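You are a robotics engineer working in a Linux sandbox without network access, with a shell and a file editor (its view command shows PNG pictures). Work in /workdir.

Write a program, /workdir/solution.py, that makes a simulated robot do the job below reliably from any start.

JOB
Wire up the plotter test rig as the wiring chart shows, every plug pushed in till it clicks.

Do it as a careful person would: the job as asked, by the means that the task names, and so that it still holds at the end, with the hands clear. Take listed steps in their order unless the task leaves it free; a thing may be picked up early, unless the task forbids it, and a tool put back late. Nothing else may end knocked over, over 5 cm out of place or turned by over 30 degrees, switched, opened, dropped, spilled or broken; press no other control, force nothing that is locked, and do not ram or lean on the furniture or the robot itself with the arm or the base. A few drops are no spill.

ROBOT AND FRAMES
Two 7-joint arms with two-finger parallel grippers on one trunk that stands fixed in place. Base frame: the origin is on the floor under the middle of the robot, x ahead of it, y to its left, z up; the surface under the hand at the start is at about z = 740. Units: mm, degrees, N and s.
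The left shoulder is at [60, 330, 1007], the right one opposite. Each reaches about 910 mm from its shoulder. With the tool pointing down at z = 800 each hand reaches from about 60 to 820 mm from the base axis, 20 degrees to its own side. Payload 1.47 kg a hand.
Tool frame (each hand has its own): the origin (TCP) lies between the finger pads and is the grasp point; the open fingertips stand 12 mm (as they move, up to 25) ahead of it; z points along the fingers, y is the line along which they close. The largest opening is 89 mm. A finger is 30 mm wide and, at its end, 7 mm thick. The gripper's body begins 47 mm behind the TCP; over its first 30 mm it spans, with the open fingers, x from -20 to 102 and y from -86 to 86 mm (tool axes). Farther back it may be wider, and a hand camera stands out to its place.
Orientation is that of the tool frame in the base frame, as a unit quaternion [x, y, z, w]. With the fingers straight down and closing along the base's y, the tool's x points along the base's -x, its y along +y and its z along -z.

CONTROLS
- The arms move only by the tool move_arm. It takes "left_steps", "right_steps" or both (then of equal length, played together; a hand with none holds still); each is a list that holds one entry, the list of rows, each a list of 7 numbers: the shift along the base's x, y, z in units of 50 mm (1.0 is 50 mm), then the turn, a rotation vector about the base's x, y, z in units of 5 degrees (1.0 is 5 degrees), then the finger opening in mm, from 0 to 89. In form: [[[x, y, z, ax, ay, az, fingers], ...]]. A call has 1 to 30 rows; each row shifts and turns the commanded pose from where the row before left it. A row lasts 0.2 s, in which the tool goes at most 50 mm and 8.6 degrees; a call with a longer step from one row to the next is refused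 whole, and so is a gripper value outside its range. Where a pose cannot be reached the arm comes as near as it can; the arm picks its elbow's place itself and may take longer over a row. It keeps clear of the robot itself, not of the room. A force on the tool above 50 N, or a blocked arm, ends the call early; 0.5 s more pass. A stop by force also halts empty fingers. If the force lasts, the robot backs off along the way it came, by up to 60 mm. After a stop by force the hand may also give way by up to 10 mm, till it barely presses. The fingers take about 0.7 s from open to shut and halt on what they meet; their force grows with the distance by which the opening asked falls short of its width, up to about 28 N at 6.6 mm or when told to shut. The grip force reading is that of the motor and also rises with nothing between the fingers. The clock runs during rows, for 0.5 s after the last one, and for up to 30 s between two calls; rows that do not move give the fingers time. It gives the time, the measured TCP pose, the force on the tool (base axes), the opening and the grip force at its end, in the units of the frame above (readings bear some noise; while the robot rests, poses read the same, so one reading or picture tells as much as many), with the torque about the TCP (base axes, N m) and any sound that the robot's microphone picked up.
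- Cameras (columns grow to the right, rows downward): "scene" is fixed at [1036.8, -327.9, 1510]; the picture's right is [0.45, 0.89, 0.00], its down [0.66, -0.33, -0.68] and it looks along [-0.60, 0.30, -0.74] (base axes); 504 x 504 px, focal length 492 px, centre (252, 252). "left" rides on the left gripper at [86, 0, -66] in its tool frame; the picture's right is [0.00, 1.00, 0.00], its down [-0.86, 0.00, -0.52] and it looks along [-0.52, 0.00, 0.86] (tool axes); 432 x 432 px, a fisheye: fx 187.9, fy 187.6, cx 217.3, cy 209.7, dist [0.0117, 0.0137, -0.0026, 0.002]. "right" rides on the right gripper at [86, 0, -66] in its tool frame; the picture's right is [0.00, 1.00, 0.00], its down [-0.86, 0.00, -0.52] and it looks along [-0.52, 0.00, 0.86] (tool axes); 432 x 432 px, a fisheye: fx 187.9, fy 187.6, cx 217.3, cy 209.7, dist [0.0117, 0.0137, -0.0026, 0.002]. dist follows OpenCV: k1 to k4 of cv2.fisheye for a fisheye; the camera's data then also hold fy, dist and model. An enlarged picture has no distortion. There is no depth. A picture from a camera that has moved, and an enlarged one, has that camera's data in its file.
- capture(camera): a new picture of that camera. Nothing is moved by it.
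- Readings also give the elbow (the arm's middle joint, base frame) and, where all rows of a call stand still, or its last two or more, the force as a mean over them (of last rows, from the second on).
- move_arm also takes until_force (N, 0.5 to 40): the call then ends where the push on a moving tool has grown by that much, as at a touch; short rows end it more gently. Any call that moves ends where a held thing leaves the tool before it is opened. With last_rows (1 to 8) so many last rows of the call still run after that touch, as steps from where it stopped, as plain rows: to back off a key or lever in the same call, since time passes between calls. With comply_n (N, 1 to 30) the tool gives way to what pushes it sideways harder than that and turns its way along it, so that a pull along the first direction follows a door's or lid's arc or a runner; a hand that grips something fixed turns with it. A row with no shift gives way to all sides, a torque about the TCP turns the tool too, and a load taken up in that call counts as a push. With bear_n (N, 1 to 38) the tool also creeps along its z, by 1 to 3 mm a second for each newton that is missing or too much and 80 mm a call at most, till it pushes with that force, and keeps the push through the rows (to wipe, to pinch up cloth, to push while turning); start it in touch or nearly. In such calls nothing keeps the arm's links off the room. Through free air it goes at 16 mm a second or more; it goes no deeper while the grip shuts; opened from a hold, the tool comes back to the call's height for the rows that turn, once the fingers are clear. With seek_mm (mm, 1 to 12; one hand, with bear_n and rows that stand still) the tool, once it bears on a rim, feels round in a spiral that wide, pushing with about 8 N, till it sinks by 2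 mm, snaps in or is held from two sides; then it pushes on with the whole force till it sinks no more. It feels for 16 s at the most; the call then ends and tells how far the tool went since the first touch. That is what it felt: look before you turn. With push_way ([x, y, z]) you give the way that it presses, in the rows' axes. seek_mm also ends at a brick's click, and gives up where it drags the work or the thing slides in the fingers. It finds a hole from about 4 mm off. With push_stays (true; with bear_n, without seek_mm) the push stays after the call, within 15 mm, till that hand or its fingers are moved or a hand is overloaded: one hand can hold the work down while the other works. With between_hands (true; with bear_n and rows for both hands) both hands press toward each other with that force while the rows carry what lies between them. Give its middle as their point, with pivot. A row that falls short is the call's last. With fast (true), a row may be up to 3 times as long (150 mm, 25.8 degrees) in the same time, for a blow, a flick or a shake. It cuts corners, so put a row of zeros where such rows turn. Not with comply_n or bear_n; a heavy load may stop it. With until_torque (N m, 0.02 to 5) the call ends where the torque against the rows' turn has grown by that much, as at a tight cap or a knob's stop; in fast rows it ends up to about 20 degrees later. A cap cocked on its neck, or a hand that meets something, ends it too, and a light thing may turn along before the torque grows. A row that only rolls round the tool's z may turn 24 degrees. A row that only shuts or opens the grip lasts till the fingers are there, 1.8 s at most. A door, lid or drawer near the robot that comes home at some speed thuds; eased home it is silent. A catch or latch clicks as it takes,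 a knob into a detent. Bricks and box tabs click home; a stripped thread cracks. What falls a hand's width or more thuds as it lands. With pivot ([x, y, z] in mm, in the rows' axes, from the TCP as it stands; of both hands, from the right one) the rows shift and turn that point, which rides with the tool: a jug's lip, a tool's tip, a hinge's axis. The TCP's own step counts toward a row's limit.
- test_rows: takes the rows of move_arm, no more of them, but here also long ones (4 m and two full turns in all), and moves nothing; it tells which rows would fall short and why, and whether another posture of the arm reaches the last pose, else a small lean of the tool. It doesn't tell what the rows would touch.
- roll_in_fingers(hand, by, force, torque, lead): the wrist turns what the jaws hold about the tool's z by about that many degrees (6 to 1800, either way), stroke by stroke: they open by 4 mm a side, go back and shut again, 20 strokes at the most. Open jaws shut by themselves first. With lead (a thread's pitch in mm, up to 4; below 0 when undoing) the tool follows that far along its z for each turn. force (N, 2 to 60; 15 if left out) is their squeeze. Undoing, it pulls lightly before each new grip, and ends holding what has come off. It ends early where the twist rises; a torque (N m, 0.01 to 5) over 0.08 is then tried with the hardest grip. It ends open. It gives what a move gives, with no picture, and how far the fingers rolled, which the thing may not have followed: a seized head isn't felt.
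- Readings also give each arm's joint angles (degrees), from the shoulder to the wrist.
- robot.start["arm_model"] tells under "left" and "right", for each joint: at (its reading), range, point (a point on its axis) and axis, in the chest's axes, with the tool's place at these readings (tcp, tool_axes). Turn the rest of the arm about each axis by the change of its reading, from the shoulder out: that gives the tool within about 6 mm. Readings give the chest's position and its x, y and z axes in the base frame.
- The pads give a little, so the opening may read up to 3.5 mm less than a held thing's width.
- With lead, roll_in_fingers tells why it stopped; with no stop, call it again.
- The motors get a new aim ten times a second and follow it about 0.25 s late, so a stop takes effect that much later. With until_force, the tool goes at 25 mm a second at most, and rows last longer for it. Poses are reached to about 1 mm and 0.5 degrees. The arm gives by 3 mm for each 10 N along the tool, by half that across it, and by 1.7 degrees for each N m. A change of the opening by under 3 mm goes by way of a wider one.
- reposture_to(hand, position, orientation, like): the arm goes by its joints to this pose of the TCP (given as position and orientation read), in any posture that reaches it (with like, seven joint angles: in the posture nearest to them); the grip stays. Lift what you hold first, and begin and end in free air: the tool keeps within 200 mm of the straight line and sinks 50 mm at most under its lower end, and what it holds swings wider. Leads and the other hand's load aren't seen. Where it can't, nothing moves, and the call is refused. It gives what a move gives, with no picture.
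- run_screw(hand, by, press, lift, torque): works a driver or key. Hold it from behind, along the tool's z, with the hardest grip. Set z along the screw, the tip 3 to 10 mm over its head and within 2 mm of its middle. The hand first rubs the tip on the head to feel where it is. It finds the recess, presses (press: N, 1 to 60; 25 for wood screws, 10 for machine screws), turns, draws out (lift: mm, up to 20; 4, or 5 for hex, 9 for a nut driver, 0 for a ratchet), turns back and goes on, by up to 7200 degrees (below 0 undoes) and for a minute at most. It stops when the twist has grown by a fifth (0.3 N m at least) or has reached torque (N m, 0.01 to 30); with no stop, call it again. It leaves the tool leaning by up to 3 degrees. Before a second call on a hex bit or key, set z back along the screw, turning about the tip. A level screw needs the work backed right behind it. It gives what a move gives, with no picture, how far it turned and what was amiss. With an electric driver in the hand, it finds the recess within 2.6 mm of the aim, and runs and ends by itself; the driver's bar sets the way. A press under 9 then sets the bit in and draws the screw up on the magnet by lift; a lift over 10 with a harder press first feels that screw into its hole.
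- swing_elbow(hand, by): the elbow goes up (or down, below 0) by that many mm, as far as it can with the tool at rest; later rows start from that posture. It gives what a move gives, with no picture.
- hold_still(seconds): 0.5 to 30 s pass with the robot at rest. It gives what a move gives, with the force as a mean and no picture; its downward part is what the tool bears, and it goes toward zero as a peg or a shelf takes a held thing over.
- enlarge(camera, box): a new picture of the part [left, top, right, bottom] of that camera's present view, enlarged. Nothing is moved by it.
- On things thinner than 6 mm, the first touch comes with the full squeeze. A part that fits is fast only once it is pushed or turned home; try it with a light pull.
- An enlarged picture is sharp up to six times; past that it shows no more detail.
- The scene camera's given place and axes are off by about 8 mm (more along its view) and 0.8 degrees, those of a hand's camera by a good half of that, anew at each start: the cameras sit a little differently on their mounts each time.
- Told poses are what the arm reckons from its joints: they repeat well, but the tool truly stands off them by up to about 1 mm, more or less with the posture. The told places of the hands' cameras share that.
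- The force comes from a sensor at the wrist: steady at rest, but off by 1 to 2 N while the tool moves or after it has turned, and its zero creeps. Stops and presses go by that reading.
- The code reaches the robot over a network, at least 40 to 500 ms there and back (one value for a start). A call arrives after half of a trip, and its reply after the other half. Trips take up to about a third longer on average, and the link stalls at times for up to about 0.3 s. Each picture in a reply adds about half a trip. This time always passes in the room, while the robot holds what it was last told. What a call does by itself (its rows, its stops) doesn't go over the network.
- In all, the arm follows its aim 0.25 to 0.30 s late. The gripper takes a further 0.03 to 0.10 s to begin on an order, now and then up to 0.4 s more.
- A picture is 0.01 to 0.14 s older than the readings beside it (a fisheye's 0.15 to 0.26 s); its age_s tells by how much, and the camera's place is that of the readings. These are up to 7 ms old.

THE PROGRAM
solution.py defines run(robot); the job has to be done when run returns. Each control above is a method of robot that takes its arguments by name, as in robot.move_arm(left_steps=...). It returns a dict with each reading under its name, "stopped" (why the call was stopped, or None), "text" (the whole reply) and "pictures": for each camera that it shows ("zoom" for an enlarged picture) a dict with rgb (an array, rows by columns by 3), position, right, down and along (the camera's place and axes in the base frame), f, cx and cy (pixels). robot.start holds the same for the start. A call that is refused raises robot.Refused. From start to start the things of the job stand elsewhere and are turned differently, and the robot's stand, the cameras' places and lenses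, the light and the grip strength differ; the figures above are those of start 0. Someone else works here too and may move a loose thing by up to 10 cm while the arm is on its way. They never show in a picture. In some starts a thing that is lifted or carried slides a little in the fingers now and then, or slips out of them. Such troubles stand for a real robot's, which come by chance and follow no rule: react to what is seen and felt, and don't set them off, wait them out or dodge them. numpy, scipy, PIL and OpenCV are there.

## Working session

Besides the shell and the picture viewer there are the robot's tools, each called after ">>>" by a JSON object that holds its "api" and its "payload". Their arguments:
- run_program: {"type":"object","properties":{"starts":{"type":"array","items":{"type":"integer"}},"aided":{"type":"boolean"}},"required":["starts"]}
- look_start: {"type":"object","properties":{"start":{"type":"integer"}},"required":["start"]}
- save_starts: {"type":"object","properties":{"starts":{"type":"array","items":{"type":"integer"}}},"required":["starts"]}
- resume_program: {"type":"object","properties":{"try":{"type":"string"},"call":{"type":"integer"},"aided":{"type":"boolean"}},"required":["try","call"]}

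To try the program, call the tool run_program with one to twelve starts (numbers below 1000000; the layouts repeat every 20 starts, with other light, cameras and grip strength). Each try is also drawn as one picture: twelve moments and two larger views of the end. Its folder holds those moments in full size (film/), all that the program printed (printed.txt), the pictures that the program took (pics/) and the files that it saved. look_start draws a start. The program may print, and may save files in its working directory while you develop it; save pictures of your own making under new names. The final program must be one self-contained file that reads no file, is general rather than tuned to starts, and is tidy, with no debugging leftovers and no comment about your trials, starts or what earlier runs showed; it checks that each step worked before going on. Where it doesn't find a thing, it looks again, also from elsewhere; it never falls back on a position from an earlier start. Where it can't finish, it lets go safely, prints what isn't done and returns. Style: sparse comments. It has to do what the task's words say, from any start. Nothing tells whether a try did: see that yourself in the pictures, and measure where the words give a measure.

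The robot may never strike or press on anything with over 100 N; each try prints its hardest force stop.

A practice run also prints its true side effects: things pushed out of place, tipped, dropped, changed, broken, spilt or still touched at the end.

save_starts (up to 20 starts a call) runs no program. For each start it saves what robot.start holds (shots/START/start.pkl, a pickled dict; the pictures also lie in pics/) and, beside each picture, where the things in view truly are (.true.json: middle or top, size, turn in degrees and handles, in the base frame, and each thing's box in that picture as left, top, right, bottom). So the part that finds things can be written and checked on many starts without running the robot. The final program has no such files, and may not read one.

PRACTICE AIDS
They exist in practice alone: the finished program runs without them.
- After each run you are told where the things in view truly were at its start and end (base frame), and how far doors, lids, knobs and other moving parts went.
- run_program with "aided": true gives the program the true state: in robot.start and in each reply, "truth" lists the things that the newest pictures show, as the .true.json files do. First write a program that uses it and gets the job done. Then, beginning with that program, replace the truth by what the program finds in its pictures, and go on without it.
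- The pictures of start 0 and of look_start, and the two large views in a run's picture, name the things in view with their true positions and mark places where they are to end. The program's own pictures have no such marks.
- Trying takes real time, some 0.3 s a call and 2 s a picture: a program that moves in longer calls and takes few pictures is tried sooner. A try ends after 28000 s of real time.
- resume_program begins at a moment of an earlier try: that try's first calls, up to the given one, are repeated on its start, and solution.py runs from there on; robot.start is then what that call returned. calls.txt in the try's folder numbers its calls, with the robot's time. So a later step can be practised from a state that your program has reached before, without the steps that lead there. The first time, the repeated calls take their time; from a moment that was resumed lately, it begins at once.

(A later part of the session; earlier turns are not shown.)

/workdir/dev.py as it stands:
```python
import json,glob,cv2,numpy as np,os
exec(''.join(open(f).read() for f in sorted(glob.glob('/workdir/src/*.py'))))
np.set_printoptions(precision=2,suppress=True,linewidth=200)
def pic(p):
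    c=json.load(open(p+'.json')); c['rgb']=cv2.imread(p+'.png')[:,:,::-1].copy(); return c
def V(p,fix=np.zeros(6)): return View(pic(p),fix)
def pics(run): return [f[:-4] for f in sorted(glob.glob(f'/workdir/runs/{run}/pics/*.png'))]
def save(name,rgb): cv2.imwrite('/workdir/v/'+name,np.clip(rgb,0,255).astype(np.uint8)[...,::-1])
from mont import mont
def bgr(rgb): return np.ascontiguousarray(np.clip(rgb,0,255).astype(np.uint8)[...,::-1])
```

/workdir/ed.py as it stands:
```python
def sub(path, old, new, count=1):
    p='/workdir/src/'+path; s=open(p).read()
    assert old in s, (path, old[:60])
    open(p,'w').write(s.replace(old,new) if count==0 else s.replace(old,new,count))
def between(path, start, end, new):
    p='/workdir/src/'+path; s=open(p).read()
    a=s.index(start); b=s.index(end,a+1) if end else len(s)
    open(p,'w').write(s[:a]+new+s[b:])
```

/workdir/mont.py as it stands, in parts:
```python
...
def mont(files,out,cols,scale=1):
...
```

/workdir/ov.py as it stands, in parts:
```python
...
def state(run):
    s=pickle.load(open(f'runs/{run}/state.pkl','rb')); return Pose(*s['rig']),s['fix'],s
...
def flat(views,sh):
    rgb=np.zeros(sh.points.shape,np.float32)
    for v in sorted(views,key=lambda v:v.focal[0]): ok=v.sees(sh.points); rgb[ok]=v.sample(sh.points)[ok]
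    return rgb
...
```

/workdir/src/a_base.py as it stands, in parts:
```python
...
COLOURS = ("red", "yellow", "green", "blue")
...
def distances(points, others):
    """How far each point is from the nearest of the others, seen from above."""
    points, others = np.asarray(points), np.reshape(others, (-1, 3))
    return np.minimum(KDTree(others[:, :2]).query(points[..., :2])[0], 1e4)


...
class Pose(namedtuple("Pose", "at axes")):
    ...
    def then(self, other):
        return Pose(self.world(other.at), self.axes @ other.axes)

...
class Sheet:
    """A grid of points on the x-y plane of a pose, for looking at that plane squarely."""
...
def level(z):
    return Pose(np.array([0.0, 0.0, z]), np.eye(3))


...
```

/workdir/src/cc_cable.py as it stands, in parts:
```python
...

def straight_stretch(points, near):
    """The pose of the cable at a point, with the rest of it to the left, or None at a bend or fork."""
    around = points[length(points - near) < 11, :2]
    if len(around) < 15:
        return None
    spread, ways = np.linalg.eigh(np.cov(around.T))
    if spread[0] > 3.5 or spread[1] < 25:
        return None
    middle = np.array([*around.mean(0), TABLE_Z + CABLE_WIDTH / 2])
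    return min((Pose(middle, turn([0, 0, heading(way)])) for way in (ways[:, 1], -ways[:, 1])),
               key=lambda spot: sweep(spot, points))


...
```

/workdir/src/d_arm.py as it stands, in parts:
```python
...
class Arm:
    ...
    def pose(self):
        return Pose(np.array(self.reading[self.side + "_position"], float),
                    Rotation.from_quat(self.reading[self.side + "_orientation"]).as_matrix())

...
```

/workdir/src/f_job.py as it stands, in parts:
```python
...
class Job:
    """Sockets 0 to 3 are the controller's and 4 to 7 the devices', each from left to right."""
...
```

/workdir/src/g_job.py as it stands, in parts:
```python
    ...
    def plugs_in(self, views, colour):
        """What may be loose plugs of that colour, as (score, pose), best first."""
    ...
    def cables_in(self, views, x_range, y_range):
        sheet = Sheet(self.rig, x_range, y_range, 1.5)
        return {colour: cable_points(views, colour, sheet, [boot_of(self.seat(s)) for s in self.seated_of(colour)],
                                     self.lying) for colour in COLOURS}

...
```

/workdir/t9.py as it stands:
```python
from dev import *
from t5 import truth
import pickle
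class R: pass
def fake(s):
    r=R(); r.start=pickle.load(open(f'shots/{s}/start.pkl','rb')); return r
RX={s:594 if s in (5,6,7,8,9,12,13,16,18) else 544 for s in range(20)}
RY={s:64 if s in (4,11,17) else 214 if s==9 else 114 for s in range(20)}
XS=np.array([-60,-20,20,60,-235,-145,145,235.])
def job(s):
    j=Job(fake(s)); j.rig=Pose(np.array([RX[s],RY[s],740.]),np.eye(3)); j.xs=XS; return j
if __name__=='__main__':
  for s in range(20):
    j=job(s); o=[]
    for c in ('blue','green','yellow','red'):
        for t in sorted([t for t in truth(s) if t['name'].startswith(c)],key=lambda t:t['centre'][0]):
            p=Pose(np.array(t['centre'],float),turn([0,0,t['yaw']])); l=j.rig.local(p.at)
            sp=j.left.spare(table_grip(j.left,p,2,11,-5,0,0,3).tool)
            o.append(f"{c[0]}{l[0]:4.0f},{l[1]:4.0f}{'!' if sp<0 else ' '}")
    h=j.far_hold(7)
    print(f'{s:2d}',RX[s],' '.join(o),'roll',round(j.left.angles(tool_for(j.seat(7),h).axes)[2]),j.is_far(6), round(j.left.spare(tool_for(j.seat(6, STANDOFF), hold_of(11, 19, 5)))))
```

```bash
cd /workdir && python3 - <<'E'
from ed import *
sub("cc_cable.py", "def straight_stretch(", '''def lies_over(upper, lower):
    """Whether the upper cable is seen in a gap of the lower one."""
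    middles = lower[KDTree(lower[:, :2]).query_pairs(11, output_type="ndarray")].mean(1)
    return np.sum((distances(middles, lower) > 2) & (distances(middles, upper) < 1.2)) > 10


def straight_stretch(''')
E
cat > t16.py <<'E'
from dev import *
import ov
from t9 import fake
ims=[]
for run in '023_start42 023_start43 023_start46 023_start48 023_start49 023_start54 023_start58 022_start37 022_start39 020_start7 021_start29 021_start28'.split():
    rig,fix,st=ov.state(run); j=Job(fake(int(run.split('start')[1])%20)); j.rig,j.xs,j.wanted=rig,st['xs'],st['wanted']
    P=[p for p in pics(run) if p.endswith('zoom')]; N=[int(p.split('/')[-1][:-5]) for p in P]
    i=next(i for i in range(len(P)) if N[i+5]-N[i]==5 and V(P[i]).pose.axes[2,2]<-.97); views=[V(p,fix) for p in P[i:i+6]]
    for o in COLOURS: j.lying[o]=[p for s,p in j.plugs_in(views,o)[:2] if s>0.7]
    j.cables=j.cables_in(views,(-320,335),(-390,-9)); out=[]
    for a in COLOURS:
        for b in COLOURS:
            if a!=b:
                lo=j.cables[b]; m=lo[KDTree(lo[:,:2]).query_pairs(11,output_type='ndarray')].mean(1)
                n=np.sum((distances(m,lo)>2)&(distances(m,j.cables[a])<1.2))
                if n: out.append(f'{a[0]}>{b[0]} {n}')
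    im=bgr(ov.flat(views,Sheet(rig.then(level(3)),(-330,330),(-360,-10),1.5))); cv2.putText(im,run[9:]+' '+' '.join(out),(4,im.shape[0]-5),0,.55,(255,255,255),2); ims.append(im)
mont(ims,'v/a.png',3,1)
print(lies_over(np.zeros((0,3)),np.zeros((0,3))), lies_over(j.cables['red'],np.zeros((0,3))), lies_over(np.zeros((0,3)),j.cables['red']))
E
python3 t16.py
```

```text
False False False
```

View /workdir/v/a.png

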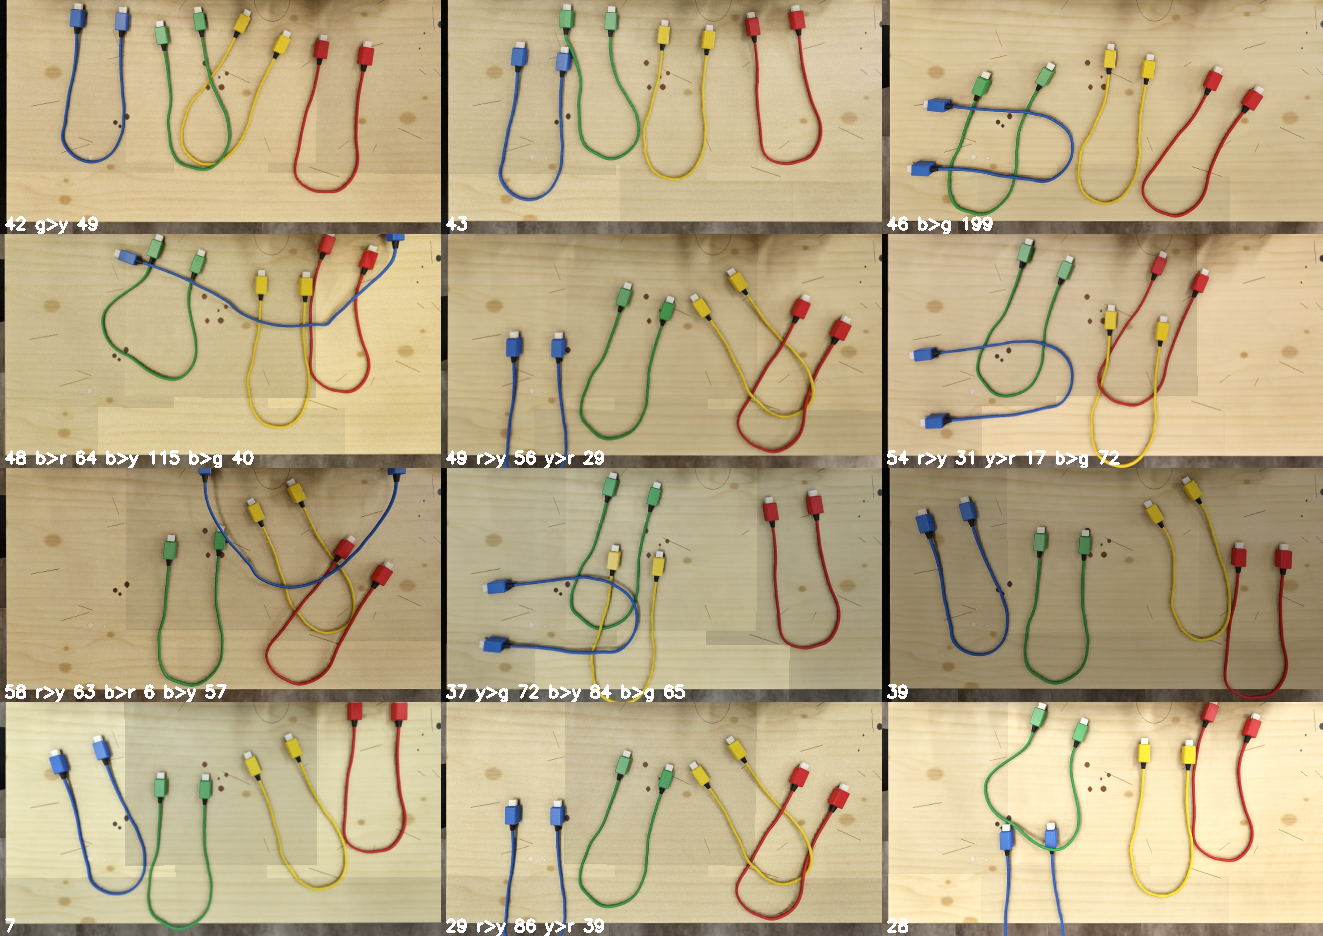

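```bash
cd /workdir; wc -l src/*.py; cat src/a_base.py src/b_rig.py src/cc_cable.py
```

```text
  161 src/a_base.py
  171 src/b_rig.py
  158 src/c_plug.py
   77 src/cc_cable.py
  182 src/d_arm.py
   62 src/e_grip.py
  159 src/f_job.py
  478 src/g_job.py
 1448 total
"""Wire the plotter test rig as its chart shows.

Lengths are in mm and angles in degrees. A plug's own frame has its origin in the middle of
the coloured body, y toward the nose and z across the thin side. The rig's frame has its
origin on the table under the middle of the controller's front, with y into the sockets.
"""
import itertools
from collections import namedtuple

import cv2
import numpy as np
from scipy.optimize import least_squares, linear_sum_assignment
from scipy.spatial import KDTree
from scipy.spatial.transform import Rotation

TABLE_Z = 740.0
COLOURS = ("red", "yellow", "green", "blue")
UP = np.array([0.0, 0.0, 1.0])


class Trouble(Exception):
    """A step did not work; the job may go on by looking again."""


def unit(v):
    v = np.asarray(v, float)
    return v / np.maximum(np.linalg.norm(v, axis=-1, keepdims=True), 1e-9)


def length(v):
    return np.linalg.norm(v, axis=-1)


def turn(vector):
    return Rotation.from_rotvec(vector, degrees=True).as_matrix()


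def turn_vector(matrix):
    return Rotation.from_matrix(matrix).as_rotvec(degrees=True)


def wrap(angle):
    return (angle + 180.0) % 360.0 - 180.0


def heading(v):
    """The yaw that turns the base's y onto v."""
    return np.degrees(np.arctan2(-v[0], v[1]))


def distances(points, others):
    """How far each point is from the nearest of the others, seen from above."""
    points, others = np.asarray(points), np.reshape(others, (-1, 3))
    return np.minimum(KDTree(others[:, :2]).query(points[..., :2])[0], 1e4)


def lattice(*ranges):
    return np.array(list(itertools.product(*ranges)), float)


class Pose(namedtuple("Pose", "at axes")):
    def world(self, local):
        return np.asarray(local, float) @ self.axes.T + self.at

    def local(self, world):
        return (np.asarray(world, float) - self.at) @ self.axes

    def then(self, other):
        return Pose(self.world(other.at), self.axes @ other.axes)

    def inverse(self):
        return Pose(-self.at @ self.axes, self.axes.T)

    def moved(self, shift):
        return Pose(self.at + shift, self.axes)


class View:
    """A picture with its camera; fix is the error of the camera's mount (shift, turn)."""

    def __init__(self, picture, fix):
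        self.rgb = np.asarray(picture["rgb"], np.float32)
        self.focal = np.array([picture["f"], picture.get("fy") or picture["f"]])
        self.centre = np.array([picture["cx"], picture["cy"]])
        self.dist = picture.get("dist")
        axes = np.array([picture["right"], picture["down"], picture["along"]], float).T
        self.told = Pose(np.asarray(picture["position"], float), axes)
        self.correct(fix)

    def correct(self, fix):
        self.pose = self.told.then(Pose(fix[:3], turn(fix[3:])))

    def pixels(self, local):
        if self.dist is None:
            flat = local[..., :2] / np.maximum(local[..., 2:], 1e-3)
        else:
            angle = np.arctan2(length(local[..., :2]), local[..., 2])
            angle = angle * np.polyval([*self.dist[::-1], 1.0], angle ** 2)
            flat = unit(local[..., :2]) * angle[..., None]
        return flat * self.focal + self.centre - 0.5

    def project(self, points):
        return self.pixels(self.pose.local(points))

    def sees(self, points, margin=0):
        uv = self.project(points)
        return ((uv >= margin) & (uv <= np.array(self.rgb.shape[1::-1]) - 1 - margin)).all(-1)

    def sample(self, points):
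        return look_up(self.rgb, self.project(points))


def look_up(image, uv):
    uv = np.clip(uv, -9, 9999).astype(np.float32)
    return cv2.remap(image, uv[..., 0], uv[..., 1], cv2.INTER_LINEAR).reshape(uv.shape[:-1] + image.shape[2:])


class Sheet:
    """A grid of points on the x-y plane of a pose, for looking at that plane squarely."""

    def __init__(self, pose, x_range, y_range, step):
        self.pose, self.step = pose, step
        self.corner = np.array([x_range[0], y_range[1]], float)
        columns, rows = np.meshgrid(np.arange(round((x_range[1] - x_range[0]) / step) + 1),
                                    np.arange(round((y_range[1] - y_range[0]) / step) + 1))
        self.points = self.point(np.dstack([columns, rows]))

    def point(self, uv):
        xy = self.corner + np.asarray(uv, float) * [self.step, -self.step]
        return self.pose.world(np.concatenate([xy, np.zeros_like(xy[..., :1])], -1))

    def pixel(self, points):
        return (self.pose.local(points)[..., :2] - self.corner) / [self.step, -self.step]


def level(z):
    return Pose(np.array([0.0, 0.0, z]), np.eye(3))


def tint(rgb, colour):
    """How much each pixel has of a colour; it counts as that colour from 1 on."""
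    r, g, b = np.moveaxis(rgb, -1, 0)
    top = rgb.max(-1) + 25.0
    if colour == "red":
        return (r - np.maximum(g, b) - 1.5 * np.maximum(g - b, 0)) / top / 0.17
    if colour == "green":
        return (g - np.maximum(r, b) - 2) / top / 0.09
    if colour == "blue":
        return (b - np.maximum(r, g) - np.maximum(r - g, 0) - 4) / top / 0.11
    if colour == "purple":
        return (b - g) / top / 0.05
    return ((np.minimum(r, g) - b) / top - 0.25) / 0.17


def blobs(mask):
    count, labels, stats, _ = cv2.connectedComponentsWithStats(mask.astype(np.uint8))
    return [(labels == i, stats[i]) for i in range(1, count) if stats[i, 4] >= 6]


def disc(radius):
    return cv2.getStructuringElement(cv2.MORPH_ELLIPSE, (2 * radius + 1, 2 * radius + 1))


# ---------------------------------------------------------------- the rig and its chart

BOARD_Z, BOARD_BEHIND = 76.0, 35.0
SOCKET_Z, SOCKET_PITCH = 39.0, 40.0
CONTROLLER_X = SOCKET_PITCH * np.array([-1.5, -0.5, 0.5, 1.5])
CHART_FOOT, CHART_LEAN = 88.0, 28.0
UPRIGHT = turn([90, 0, 0])


def find_board(view):
    """The rig's rough pose, from the green circuit board with the purple drivers."""
    sheet = Sheet(level(TABLE_Z + BOARD_Z), (150, 1000), (-300, 500), 1.5)
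    rgb = view.sample(sheet.points)
    purple = tint(rgb, "purple") > 1
    solid = cv2.morphologyEx((tint(rgb, "green") > 1.1).astype(np.uint8), cv2.MORPH_CLOSE, disc(9))
    best, most = None, 30
    for mask, stats in blobs(cv2.morphologyEx(solid, cv2.MORPH_OPEN, disc(3))):
        if stats[4] < 1200:
            continue
        corners = sheet.point(cv2.boxPoints(cv2.minAreaRect(cv2.findNonZero(mask.astype(np.uint8)))))
        short, long = sorted([corners[1] - corners[0], corners[2] - corners[1]], key=length)
        if 120 < length(long) < 180 and 30 < length(short) < 70 and (purple & mask).sum() > most:
            most = (purple & mask).sum()
            back = np.cross(UP, long)
            axes = turn([0, 0, heading(back * np.sign(back[1]))])
            best = Pose(corners.mean(0) - axes @ [0, BOARD_BEHIND, BOARD_Z], axes)
    return best


def front_of(rig, x=0.0):
    return rig.then(Pose(np.array([x, 0.0, SOCKET_Z]), UPRIGHT))


def socket_pattern(step, outlined):
    x, z = np.meshgrid(np.arange(-round(8.5 / step), round(8.5 / step) + 1) * step,
                       np.arange(-round(5.5 / step), round(5.5 / step) + 1) * step)
    outside = np.maximum(np.abs(x) - 5.9, np.abs(z) - 3.35)
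    pattern = np.exp(-(outside / 0.6) ** 2) if outlined else np.tanh((outside + 0.35) / 0.5)
    return pattern.astype(np.float32)


def socket_matches(view, sheet, outlined):
    """For each point of the sheet, how well an empty socket fits there."""
    grey = np.log(view.sample(sheet.points).mean(-1) + 25)
    pattern = socket_pattern(sheet.step, outlined)
    rows, columns = (n // 2 for n in pattern.shape)
    fit = np.pad(cv2.matchTemplate(grey, pattern, cv2.TM_CCOEFF_NORMED), ((rows,) * 2, (columns,) * 2))
    seen = cv2.erode(view.sees(sheet.points).astype(np.uint8), np.ones(pattern.shape, np.uint8))
    return fit * seen


def peak(fit):
    row, column = np.unravel_index(fit[1:-1, 1:-1].argmax(), fit[1:-1, 1:-1].shape) + np.array([1, 1])
    three = np.array([fit[row, column - 1:column + 2], fit[row - 1:row + 2, column]])
    bend = np.minimum(three[:, 0] - 2 * three[:, 1] + three[:, 2], -1e-6)
    offset = np.clip(0.5 * (three[:, 0] - three[:, 2]) / bend, -1, 1)
    return np.array([column, row]) + offset, fit[row, column]


def find_socket(view, front, outlined, within):
    """Where the view shows the socket that is expected at the origin of front, or None."""
    sheet = Sheet(front, (-within - 9, within + 9), (-within - 6, within + 6), 0.25)
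    uv, fit = peak(socket_matches(view, sheet, outlined))
    return sheet.point(uv) if fit > (0.45 if outlined else 0.7) else None


def find_controller_sockets(view, rig):
    """Pixels of the controller's sockets, by their place in the row."""
    sheet = Sheet(front_of(rig), (-90, 90), (-22, 22), 0.25)
    fit = cv2.dilate(socket_matches(view, sheet, True), disc(8))
    total = sum(np.roll(fit, -round(x / sheet.step), 1) for x in CONTROLLER_X)
    total[:, np.abs(np.arange(total.shape[1]) * sheet.step - 90) > 18] = 0
    shift = sheet.point(peak(cv2.blur(total, (9, 9)))[0]) - sheet.pose.at
    found = {i: find_socket(view, front_of(rig, x).moved(shift), True, 4)
             for i, x in enumerate(CONTROLLER_X)}
    return {i: view.project(point) for i, point in found.items() if point is not None}


def find_device_sockets(view, rig):
    """The rig's x of each socket that the view shows beside the controller."""
    sheet = Sheet(front_of(rig), (-320, 320), (-10, 10), 0.5)
    fit = socket_matches(view, sheet, False)
    xs = rig.local(sheet.points[0])[:, 0]
    grey = view.sample(sheet.points).mean(-1)
    fit[cv2.blur(grey, (15, 7)) > 0.85 * cv2.blur(grey, (51, 31))] = 0
    fit[:, np.abs(xs) < 100] = 0
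    found = []
    while fit.max() > 0.75:
        found.append(rig.local(sheet.point(peak(fit)[0]))[0])
        fit[:, np.abs(xs - found[-1]) < 45] = 0
    return found


def adjust(rig, sightings):
    """Fit the rig's pose and the camera's mount to sightings (view, socket, pixel)."""
    def placed(q):
        return Pose(rig.at + q[6:9], turn([0, 0, q[9]]) @ rig.axes)

    def misses(q):
        for view in {s[0] for s in sightings}:
            view.correct(q[:6])
        seen = [(view.project(front_of(placed(q), CONTROLLER_X[i]).at) - uv) * 600 / view.focal
                for view, i, uv in sightings]
        return np.concatenate([*seen, q[:3] / 5, q[3:6] / 0.5, q[6:] / [20, 20, 20, 3]])

    best = least_squares(misses, np.zeros(10), loss="soft_l1")
    return placed(best.x), best.x[:6], float(np.median(np.abs(best.fun[:-10])))


def socket_label(view, rig, x, on_controller):
    """The number or name written over a socket, cut out as a grey picture, or None."""
    half_width = 10 if on_controller else 27
    sheet = Sheet(front_of(rig, x), (-half_width, half_width), (9, 27), 0.3)
    if not view.sees(sheet.points).all():
        return None
    grey = view.sample(sheet.points).mean(-1)
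    ink = (grey - np.median(grey)) * (1 if on_controller else -1)
    rows, columns = grey.shape
    boxes = np.array([s[:4] for _, s in blobs(ink > 0.5 * np.percentile(ink, 97))
                      if s[1] > 0 and s[1] + s[3] < rows and s[3] > 0.25 * rows])
    if not len(boxes):
        return None
    left, top = np.maximum(boxes[:, :2].min(0) - [5, 1], 0)
    right, bottom = (boxes[:, :2] + boxes[:, 2:]).max(0) + [5, 1]
    return grey[top:bottom, left:right]


def chart_plane(rig):
    return rig.then(Pose(np.array([0.0, CHART_FOOT, 0.0]), turn([90 - CHART_LEAN, 0, 0])))


def chart_rows(view, rig):
    """For each lead's colour, grey pictures of what stands at the two ends of its line."""
    plane = chart_plane(rig)
    sheet = Sheet(plane, (-300, 300), (40, 300), 1.0)
    rgb = view.sample(sheet.points)
    rows = {}
    for colour in COLOURS:
        for mask, (_, _, width, height, _) in blobs(tint(rgb, colour) > 1.2):
            if 140 < width < 230 and height < 35:
                v, u = np.nonzero(mask)
                line = np.polyfit(u, v, 1)
                left, right = sheet.point([[end, np.polyval(line, end)] for end in (u.min(), u.max())])
                along, normal = unit(right - left), plane.axes[:, 2]
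                axes = np.array([along, np.cross(normal, along), normal]).T
                ends = [Sheet(Pose(left, axes), (-65, 0), (-17, 25), 0.7),
                        Sheet(Pose(right, axes), (0, 140), (-17, 25), 0.7)]
                rows[colour] = [view.sample(end.points).mean(-1) for end in ends]
    return rows


def likeness(label, patch):
    """How well the label is found in the patch, at any size."""
    best = 0.0
    for height in np.arange(16, 48, 0.5):
        scale = height / len(label)
        sized = cv2.resize(label, None, fx=scale, fy=scale, interpolation=cv2.INTER_LINEAR)
        if sized.shape[1] <= patch.shape[1]:
            sized = cv2.GaussianBlur(sized, (0, 0), 0.8)
            best = max(best, cv2.matchTemplate(patch, sized, cv2.TM_CCOEFF_NORMED).max())
    return best


def pair_off(patches, labels):
    """For each patch of the chart, the index of the label that reads the same, or None."""
    alike = np.array([[likeness(label, patch) for label in labels] for patch in patches])
    rows, columns = linear_sum_assignment(-alike)
    sure = (alike.argmax(1) == columns).all() and alike[rows, columns].min() > 0.8
    return list(columns) if sure else None


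# ---------------------------------------------------------------- cables

CABLE_WIDTH, CABLE_LENGTH, DROOP = 4.5, 425.0, 90.0
RAISED_Z = TABLE_Z + PLUG_HEIGHT
SPINE = lattice([0], np.arange(BOOT_END + 1, NOSE_END, 1.5), [0])


def cable_z(points, boots):
    """How high a cable is at these places, if it hangs from those boots of seated plugs."""
    share = (1 + np.cos(np.pi * np.minimum(distances(points, boots) / DROOP, 1))) / 2
    return TABLE_Z + CABLE_WIDTH / 2 + (SOCKET_Z - CABLE_WIDTH / 2) * share


def on_ray(points, view, z):
    """The places at height z that look the same as the points."""
    rays = view.pose.at - points
    return points + rays * (z - points[:, 2:]) / rays[:, 2:]


def coloured(views, points, colour):
    """Which points of a patch of the table show that colour, each in the sharpest view of it."""
    mask = np.zeros(points.shape[:-1], bool)
    for view in sorted(views, key=lambda view: view.focal[0]):
        seen = view.sees(points)
        tints = tint(view.sample(points), colour)[seen]
        wood = np.median(tints) if colour == "yellow" and seen.any() else np.inf
        mask[seen] = tints > np.clip(wood + 1, 0.2, 1)
    return mask


def cable_points(views, colour, sheet, boots, lying):
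    """Points on that cable, in views from one place; lying holds each colour's loose plugs."""
    points = sheet.points.copy()
    points[..., 2] = cable_z(points, boots)
    mask = coloured(views, points, colour)
    mask = np.any([blob for blob, _ in blobs(mask)] + [mask & False], axis=0)
    raised = cv2.morphologyEx(mask.astype(np.uint8), cv2.MORPH_OPEN, disc(4))[mask] > 0
    points = points[mask]
    keep = np.ones(len(points), bool)
    for other, plugs in lying.items():
        for plug in plugs:
            if other == colour:
                for z in TABLE_Z + np.array([2, 6, 10, 14]):
                    keep &= (np.abs(plug.local(on_ray(points, views[0], z))) > [11.5, 16.5, 11]).any(1)
            else:
                top = plug.world(SPINE) + 5 * UP
                across = top[np.any([tint(view.sample(top), colour) > 1 for view in views], axis=0)]
                raised |= distances(on_ray(points, views[0], RAISED_Z), across) < 26
    raised &= points[:, 2] < RAISED_Z
    points[raised] = on_ray(points[raised], views[0], RAISED_Z)
    return points[keep]


def lies_over(upper, lower):
    """Whether the upper cable is seen in a gap of the lower one."""
    middles = lower[KDTree(lower[:, :2]).query_pairs(11, output_type="ndarray")].mean(1)
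    return np.sum((distances(middles, lower) > 2) & (distances(middles, upper) < 1.2)) > 10


def straight_stretch(points, near):
    """The pose of the cable at a point, with the rest of it to the left, or None at a bend or fork."""
    around = points[length(points - near) < 11, :2]
    if len(around) < 15:
        return None
    spread, ways = np.linalg.eigh(np.cov(around.T))
    if spread[0] > 3.5 or spread[1] < 25:
        return None
    middle = np.array([*around.mean(0), TABLE_Z + CABLE_WIDTH / 2])
    return min((Pose(middle, turn([0, 0, heading(way)])) for way in (ways[:, 1], -ways[:, 1])),
               key=lambda spot: sweep(spot, points))


def sweep(pose, points):
    """How far to the right of the pose the cable lies on the whole."""
    return pose.local(points)[:, 0].mean() if len(points) else 0.0
```

```bash
cd /workdir; cat src/d_arm.py src/e_grip.py src/f_job.py
```

```text
# ---------------------------------------------------------------- arms

FACING = np.array([[0.0, -1.0, 0.0], [-1.0, 0.0, 0.0], [0.0, 0.0, -1.0]])
FINGERTIP, FINGER_HALF = 24.7, 15.0
HAND_LENGTH, WRIST_OFFSET, ARM_LENGTH, WRIST_RANGE = 247.0, 76.0, 640.0, 160.0
PICTURE_SIZE, SHARPEST_BOX, WIDEST_BOX = 432, 72, 230


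def attitude(yaw=0.0, tilt=0.0, roll=0.0):
    """Tool axes, fingers down and camera toward -y; tilt points them to +y, roll to +x."""
    return Rotation.from_euler("ZYX", [yaw, -roll, tilt], degrees=True).as_matrix() @ FACING


def hand_points(opening):
    """Points on the skin of the fingers, knuckles, body and camera, in the tool frame."""
    inner, across = opening / 2, np.linspace(-FINGER_HALF, FINGER_HALF, 5)
    half = np.vstack([lattice(across, [inner, inner + 7], [FINGERTIP, 20]),
                      lattice(across, [inner, inner + 7, inner + 13.5], [16.5, 8, 0, -10, -20]),
                      lattice([-6, 6], [inner / 2 + 37], [-28]), lattice([-6, 6], [61], [-41]),
                      lattice([-24, 0, 24], [0, 25, 51], [-47]),
                      lattice([-37, 0, 37], [0, 25, 51], [-72, -100, -140, -190, -240]),
                      lattice([70, 104], [22], [-50, -90])])
    return np.vstack([half, half * [1, -1, 1]])


class Arm:
    def __init__(self, robot, side, home):
        self.robot, self.side, self.home, self.reading = robot, side, home, robot.start
        self.sign = 1 if side == "right" else -1
        self.shoulder = np.array([60.0, -330.0 * self.sign, 1007.0])
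        self.middle_yaw = 55.0 if side == "left" else 110.0
        self.opening = min(self.gap, 89.0)
        self.fix = np.zeros(6)
        self.lens = View(robot.start["pictures"][side], self.fix)
        self.mount = self.pose.inverse().then(self.lens.told)
        self.sounds = ""
        self.stuck = False

    @property
    def pose(self):
        return Pose(np.array(self.reading[self.side + "_position"], float),
                    Rotation.from_quat(self.reading[self.side + "_orientation"]).as_matrix())

    @property
    def gap(self):
        return float(self.reading[self.side + "_finger_gap"])

    @property
    def holds(self):
        return self.opening == 0 and self.gap > 0.8

    def angles(self, axes):
        yaw, roll, tilt = Rotation.from_matrix(axes @ FACING).as_euler("ZYX", degrees=True)
        return np.array([self.middle_yaw + wrap(yaw - self.middle_yaw), tilt, -roll])

    def twist(self, tool):
        return self.angles(tool.axes)[0] - heading(tool.at - self.shoulder) - 180

    def spare(self, tool):
        """By how many mm the arm is longer than it need be to put the tool there."""
        x, y, z = tool.local(self.shoulder) + [0, 0, HAND_LENGTH]
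        if abs(self.twist(tool)) > WRIST_RANGE:
            return -np.inf
        return ARM_LENGTH - np.hypot(z, np.hypot(x, y) - WRIST_OFFSET)

    def leaning(self, tool):
        """The pose with the hand leant toward the shoulder as far as it takes to reach it."""
        axis, wanted = unit(np.cross(UP, self.shoulder - tool.at)), np.interp(tool.at[2], [860, 1000], [-7, 20])
        best = tool
        for angle in range(2, 81, 2):
            if not -np.inf < self.spare(best) < wanted:
                break
            best = max(best, Pose(tool.at, turn(axis * angle) @ tool.axes), key=self.spare)
        return best

    def between(self, goals, stride):
        """Poses a row apart from here through the goals, never turning past the wrist's ends."""
        poses = [self.pose]
        for goal in goals:
            start = poses[-1]
            first, last = self.angles(start.axes), self.angles(goal.axes)
            count = int(np.ceil(max(length(goal.at - start.at) / stride,
                                    np.abs(last - first).sum() / min(8.0, stride), 1) - 1e-6))
            poses += [Pose(start.at + share * (goal.at - start.at), attitude(*first + share * (last - first)))
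                      for share in np.arange(1, count + 1) / count]
        return poses[1:]

    def path(self, goals, stride=35.0):
        return self.between([self.leaning(pose) for pose in self.between(goals, stride)], stride)

    def play(self, steps, **options):
        """Run rows of (shift, turn); tells why they were stopped, or None."""
        rows = [[*map(float, step / np.repeat([50, 5], 3)), float(self.opening)] for step in steps]
        for first in range(0, len(rows), 30):
            self.reading = self.robot.move_arm(**{self.side + "_steps": [rows[first:first + 30]]}, **options)
            self.sounds += f" {self.reading.get('heard') or ''}"
            if self.reading["stopped"]:
                break
        return self.reading["stopped"]

    def follow(self, poses, **options):
        return self.play([np.concatenate([b.at - a.at, turn_vector(b.axes @ a.axes.T)])
                          for a, b in zip([self.pose, *poses], poses)], **options)

    def move(self, *goals, stride=35.0, within=None):
        """Go through free air; with within, trim the last pose to that many mm."""
        poses = self.path(goals, stride)
        stopped = self.follow(poses)
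        if stopped and "left the tool" in stopped and self.holds:
            reached = np.argmin([length(pose.at - self.pose.at) for pose in poses])
            stopped = self.follow(self.path(poses[reached:], stride + 1))
        for _ in range(3):
            if stopped or not within or length(self.pose.at - goals[-1].at) <= within:
                break
            stopped = self.follow(self.path(goals[-1:]))
        self.stuck = not stopped and length(self.pose.at - poses[-1].at) > 8
        if stopped or self.stuck:
            raise Trouble(f"the {self.side} arm did not get there ({stopped or 'it fell short'})")

    def unwind(self):
        """Go home by the joints, with the elbow up and the wrist in the middle of its range."""
        like = [self.sign * (heading(self.home.at - self.shoulder) + 90), -20, 0, 115, 0, 85,
                -self.sign * self.twist(self.home)]
        try:
            self.reading = self.robot.reposture_to(
                hand=self.side, position=self.home.at.tolist(), like=list(map(float, like)),
                orientation=Rotation.from_matrix(self.home.axes).as_quat().tolist())
        except self.robot.Refused:
            self.move(self.home)
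        self.stuck = False

    def raise_elbow(self):
        """Swing the elbow to the top if it leans outward."""
        outward = unit(np.cross(self.pose.world([0, 0, -HAND_LENGTH]) - self.shoulder, UP)) * self.sign
        if (self.reading[self.side + "_elbow"] - self.shoulder) @ outward > 25:
            self.reading = self.robot.swing_elbow(hand=self.side, by=200)

    def feel(self, goal, force=5.0):
        """Go gently until something is touched; tells how far short of the goal that was."""
        self.follow(self.path([goal], 5.0), until_force=force)
        return length(self.pose.at - goal.at)

    def set_fingers(self, opening):
        self.opening = opening
        self.play(np.zeros((1, 6)))

    def capture(self):
        self.play(np.zeros((1, 6)))
        return View(self.robot.capture(camera=self.side)["pictures"][self.side], self.fix)

    def look_at(self, points, rest=True):
        """An enlarged picture that takes in these points."""
        if rest:
            self.play(np.zeros((1, 6)))
        camera = self.pose.then(self.mount).then(Pose(self.fix[:3], turn(self.fix[3:])))
        uv = self.lens.pixels(camera.local(points))
        half = np.clip((uv.max(0) - uv.min(0)).max(), SHARPEST_BOX, WIDEST_BOX) / 2
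        middle = np.clip((uv.max(0) + uv.min(0)) / 2, half, PICTURE_SIZE - half)
        box = [int(round(edge)) for edge in (*middle - half, *middle + half)]
        return View(self.robot.enlarge(camera=self.side, box=box)["pictures"]["zoom"], self.fix)

    def viewpoint(self, point, axes, distance):
        """The tool's pose from which its camera sees the point, clear of the fingers."""
        sight = turn([0, 8, 0]) @ self.mount.axes[:, 2]
        return Pose(point - axes @ (self.mount.at + distance * sight), axes)


class Obstacles:
    """Boxes that the hand keeps off, each a pose with its lower and upper corner."""

    def __init__(self, boxes):
        self.at = np.array([pose.world(np.add(low, high) / 2) for pose, low, high in boxes])
        self.axes = np.array([pose.axes for pose, _, _ in boxes])
        self.half = np.array([np.subtract(high, low) / 2 for _, low, high in boxes])

    def room(self, tool, opening):
        """The least distance of the hand from any box; below 0 inside one."""
        local = (tool.world(hand_points(opening))[None] - self.at[:, None]) @ self.axes
        outside = np.abs(local) - self.half[:, None]
        return float((length(np.maximum(outside, 0)) + np.minimum(outside.max(-1), 0)).min())


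# ---------------------------------------------------------------- grips

# hold is the pose of the gripped thing in the tool frame
Grip = namedtuple("Grip", "arm tool opening hold width")
SIDE_POINTS = lattice([0], np.linspace(-12, 12, 9), np.linspace(-5.5, 5.5, 6))
PLUG, CABLE = (PLUG_WIDTH, PLUG_HEIGHT), (CABLE_WIDTH, CABLE_WIDTH)
PLUG_DIAGONAL, TOPPLING_ROLL = 20.2, 52.0


def hold_of(ahead, deep, tilt=0.0, roll=0.0, yaw=0.0):
    """The hold on a plug that is ahead of the fingers' middle by so much."""
    return Pose(np.array([-ahead, 0.0, deep]), attitude(yaw, tilt, roll).T)


def tool_for(plug, hold):
    return plug.then(hold.inverse())


def pad_share(hold):
    """The share of the plug's side that lies on the pads."""
    x, _, z = hold.world(SIDE_POINTS).T
    return np.mean((np.abs(x) < FINGER_HALF - 0.5) & (z < FINGERTIP - 1))


def table_grip(arm, thing, size, floor, ahead, tilt, askew, slack, flip):
    """A grip on a lying thing of that width and height, the lowest fingertip floor above the table."""
    width, height = size
    flip += 180 * (arm.side == "right")
    axes = attitude(heading(thing.axes[:, 1]) + askew + flip, tilt)
    opening = width + 2 * slack + 32 * np.sin(np.radians(abs(askew)))
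    tips = np.array([[ahead - FINGER_HALF, 0, FINGERTIP], [ahead + FINGER_HALF, 0, FINGERTIP]])
    deep = (floor - height / 2 - (tips @ axes[2]).min()) / -axes[2, 2]
    middle = np.array([*thing.at[:2], TABLE_Z + height / 2])
    tool = Pose(middle - axes @ [-ahead, 0, deep], axes)
    return Grip(arm, tool, opening, hold_of(ahead, deep, tilt, 0, flip), width)


def fouls(grip, own, others):
    """Whether the fingers would meet a cable; only the lead's own may be between them."""
    points = np.vstack([own, others])
    x, y, z = grip.tool.local(points + CABLE_WIDTH / 2 * UP).T
    margin = np.where(points[:, 2] > TABLE_Z + 6, 4.0, 1.0)
    outer = grip.opening / 2 + np.where(z > 18, 7, 13.5)
    met = (z < FINGERTIP) & (np.abs(x) < FINGER_HALF + margin) & (np.abs(y) < outer + margin)
    met[:len(own)] &= np.abs(y[:len(own)]) > 9
    return met.sum() > 2


def by_cost(options, ideal, weights):
    return options[np.argsort(np.abs(options - ideal) @ weights, kind="stable")]


# floor, ahead, tilt, askew, slack, flip
PLUGGING_GRIPS = by_cost(lattice([2, 5.5], [8, 11, 14], range(-5, 26, 5), [-20, -10, 0, 10, 20], [3, 6], [0]),
                         [2, 11, 0, 0, 6, 0], [1.5, 1, 0.4, 0.5, 1.2, 0])
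SHIFTING_GRIPS = by_cost(lattice([1.5, 5.5], [-12, -6, 0, 6, 12, 17], range(-40, 41, 10), [-24, -12, 0, 12, 24],
                                 [3, 7], [0, 180]),
                         [1.5, 0, 0, 0, 7, 0], [1.5, 0.4, 0.3, 0.5, 1.2, 0.01])
CABLE_GRIPS = by_cost(lattice([0], [0], range(-50, 51, 10), [-20, 0, 20], [4, 8, 14], [0, 180]),
                      [0, 0, 0, 0, 14, 0], [0, 0, 0.3, 0.6, 1.2, 0.01])


# ---------------------------------------------------------------- the job

LOOKOUTS = [(480, 0, 1080), (450, 150, 1130), (450, -130, 1080), (570, 20, 1130)]
SURVEY_ANGLES = [(0, 25, 0), (35, 20, 0), (0, 10, -20), (0, -5, 0), (0, 10, 30), (-35, 20, 0)]
LEFT_HOME = Pose(np.array([440.0, 0.0, 1120.0]), attitude())
LEFT_PARK = Pose(np.array([330.0, 440.0, 1130.0]), attitude(20))
RIGHT_PARK = Pose(np.array([330.0, -540.0, 1080.0]), attitude(60))
SEATED = Pose(np.array([0.0, -BODY_END - 0.5, SOCKET_Z]), np.eye(3))
LANDING_X, LANDING_Y, HANGING = -260.0, -230.0, 475.0
STANDOFF, MOST_STEPS, MOST_SETBACKS = 31.0, 100, 20


class Job:
    """Sockets 0 to 3 are the controller's and 4 to 7 the devices', each from left to right."""

    def __init__(self, robot):
        self.robot = robot
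        self.left, self.right = Arm(robot, "left", LEFT_HOME), Arm(robot, "right", RIGHT_PARK)
        self.rig = None
        self.xs = CONTROLLER_X
        self.wanted = {}
        self.seated = set()
        self.lying = {colour: [] for colour in COLOURS}
        self.cables = {}
        self.held = None
        self.on_top = None
        self.tried = []
        self.setbacks = dict.fromkeys(COLOURS, 0)

    # ------------------------------------------------------------ where things are

    def seat(self, socket, back=0.0):
        """The pose of a plug that is home in the socket, or that much short of it."""
        return self.rig.then(SEATED.moved([self.xs[socket], -back, 0]))

    def placed(self, x, y, z, yaw=0.0):
        return self.rig.then(Pose(np.array([x, y, z], float), turn([0, 0, yaw])))

    def sockets_of(self, colour):
        """The lead's socket on the controller and that on its device."""
        return sorted(socket for socket in self.wanted if self.wanted[socket] == colour)

    def seated_of(self, colour):
        return [socket for socket in self.sockets_of(colour) if socket in self.seated]

    def obstacles(self, lying=False, but=None):
        boxes = [(self.rig, (-295, -8, -20), (295, 100, 9)), (self.rig, (-83, 0, 0), (83, 80, 78)),
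                 (self.rig, (-75, 10, 0), (75, 70, 88)),
                 (chart_plane(self.rig), (-290, 0, -20), (290, 310, 10))]
        for x in self.xs[4:]:
            boxes += [(self.rig, (x - 30, 0, 0), (x + 30, 80, 67)), (self.rig, (x - 26, 9, 0), (x + 26, 70, 131))]
        plugs = [(self.seat(socket), 20) for socket in self.seated]
        if lying:
            plugs += [(plug, 2) for found in self.lying.values() for plug in found]
        for plug, stub in plugs:
            if but is None or length(plug.at - but.at) > 11:
                boxes += [(plug, (-8, -BODY_END, -6.5), (8, BODY_END, 6.5)),
                          (plug, (-4.5, BOOT_END - stub, -4), (4.5, NOSE_END, 4))]
        return Obstacles(boxes)

    def travel(self, arm, goal, least_z=0.0, stride=35.0):
        """Go to the goal by the lowest way that keeps the hand off the rig."""
        if arm is self.left and arm.spare(goal) < 90:
            arm.raise_elbow()  # stretched out, the upper arm passes close by the chart
        obstacles, start, opening = self.obstacles(), arm.pose, max(arm.opening, arm.gap)
        needed = min(10, *(obstacles.room(end, opening) - 1 for end in (start, goal)))
        for z in np.maximum([0, 860, 900, 940, 990, 1060], least_z):
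            way = [end.moved(max(z - end.at[2], 0) * UP) for end in (start, goal)] + [goal]
            way = way[bool(start.at[2] >= z):3 - bool(goal.at[2] >= z)]
            if all(obstacles.room(pose, opening) > needed for pose in arm.path(way, 15)):
                return arm.move(*way, stride=stride)
        raise Trouble("there is no free way for the hand")

    def lookout(self, x=0.0):
        """The pose from which the left camera looks straight down on the leads."""
        return self.rig.then(Pose(np.array([x, -30.0, 230.0]), attitude(0, -31)))

    def face_corners(self, left, right):
        return self.rig.world(lattice([left, right], [0], [SOCKET_Z - 20, SOCKET_Z + 35]))

    def view_from(self, x, angles):
        """Look at the rig's front there, with the hand rolled further if the arm is too short."""
        poses = [self.left.viewpoint(front_of(self.rig, x).at, self.rig.axes @ attitude(*np.add(angles, [0, 0, roll])), 220)
                 for roll in range(0, 46, 5)]
        self.travel(self.left, next((pose for pose in poses if self.left.spare(pose) > 15), poses[-1]))

    # ------------------------------------------------------------ survey

    def find_rig(self):
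        for place in LOOKOUTS:
            self.left.move(Pose(np.array(place, float), attitude()))
            self.rig = find_board(self.left.capture())
            if self.rig is not None:
                self.travel(self.left, self.lookout())
                self.rig = find_board(self.left.capture()) or self.rig
                return
        raise Trouble("the rig was not found")

    def measure_rig(self):
        """Find the controller's sockets from all sides, which also shows how the camera sits."""
        sightings = []
        for angles in SURVEY_ANGLES:
            self.view_from(0, angles)
            view = self.left.look_at(self.face_corners(-95, 95))
            sightings += [(view, i, uv) for i, uv in find_controller_sockets(view, self.rig).items()]
            if len(sightings) >= 4:
                self.rig, self.left.fix, miss = adjust(self.rig, sightings)
        if len(sightings) < 12 or miss > 1:
            raise Trouble("the controller's sockets were not found")

    def read_rig(self):
        """Find the devices' sockets; gives the labels of all eight sockets."""
        numbers, devices = {}, {}
        for x, angles in ((0, (0, 25, 0)), (-90, (15, 20, 0)), (90, (-25, 20, 0)), (0, (0, 12, 0))):
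            self.view_from(x, angles)
            if len(numbers) < 4:
                view = self.left.look_at(self.face_corners(-95, 95))
                labels = {i: socket_label(view, self.rig, at, True) for i, at in enumerate(CONTROLLER_X)}
                numbers.update({i: label for i, label in labels.items() if label is not None})
            for side in (-1, 1):
                if x * side >= 0 and len(devices) < 4:
                    view = self.left.look_at(self.face_corners(100 * side, 290 * side))
                    for at in find_device_sockets(view, self.rig):
                        label = socket_label(view, self.rig, at, False)
                        if label is not None and all(abs(at - other) > 30 for other in devices):
                            devices[at] = label
            if len(numbers) == 4 and len(devices) == 4:
                self.xs = np.concatenate([CONTROLLER_X, sorted(devices)])
                return [numbers[i] for i in range(4)], [devices[at] for at in sorted(devices)]
        raise Trouble("not all sockets and their labels were found")

    def read_chart(self, numbers, names):
        corners = chart_plane(self.rig).world(lattice([-260, 0, 260], [60, 280], [0]))
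        for x, y, tilt in ((0, 60, 20), (-60, 20, 25), (30, 0, 25), (-20, 90, 15)):
            self.travel(self.left, self.rig.then(Pose(np.array([x - 20, y, 360.0]), attitude(0, tilt))))
            rows = chart_rows(self.left.look_at(corners), self.rig)
            if len(rows) == 4:
                starts = pair_off([ends[0] for ends in rows.values()], numbers)
                finishes = pair_off([ends[1] for ends in rows.values()], names)
                if starts and finishes:
                    for colour, start, finish in zip(rows, starts, finishes):
                        self.wanted[int(start)] = self.wanted[4 + int(finish)] = colour
                    return
        raise Trouble("the chart could not be read")

    def survey(self):
        self.right.unwind()
        self.left.unwind()
        for last in (False, False, True):
            try:
                self.find_rig()
                self.measure_rig()
                return self.read_chart(*self.read_rig())
            except Trouble:
                if last:
                    raise
                self.recover()
```

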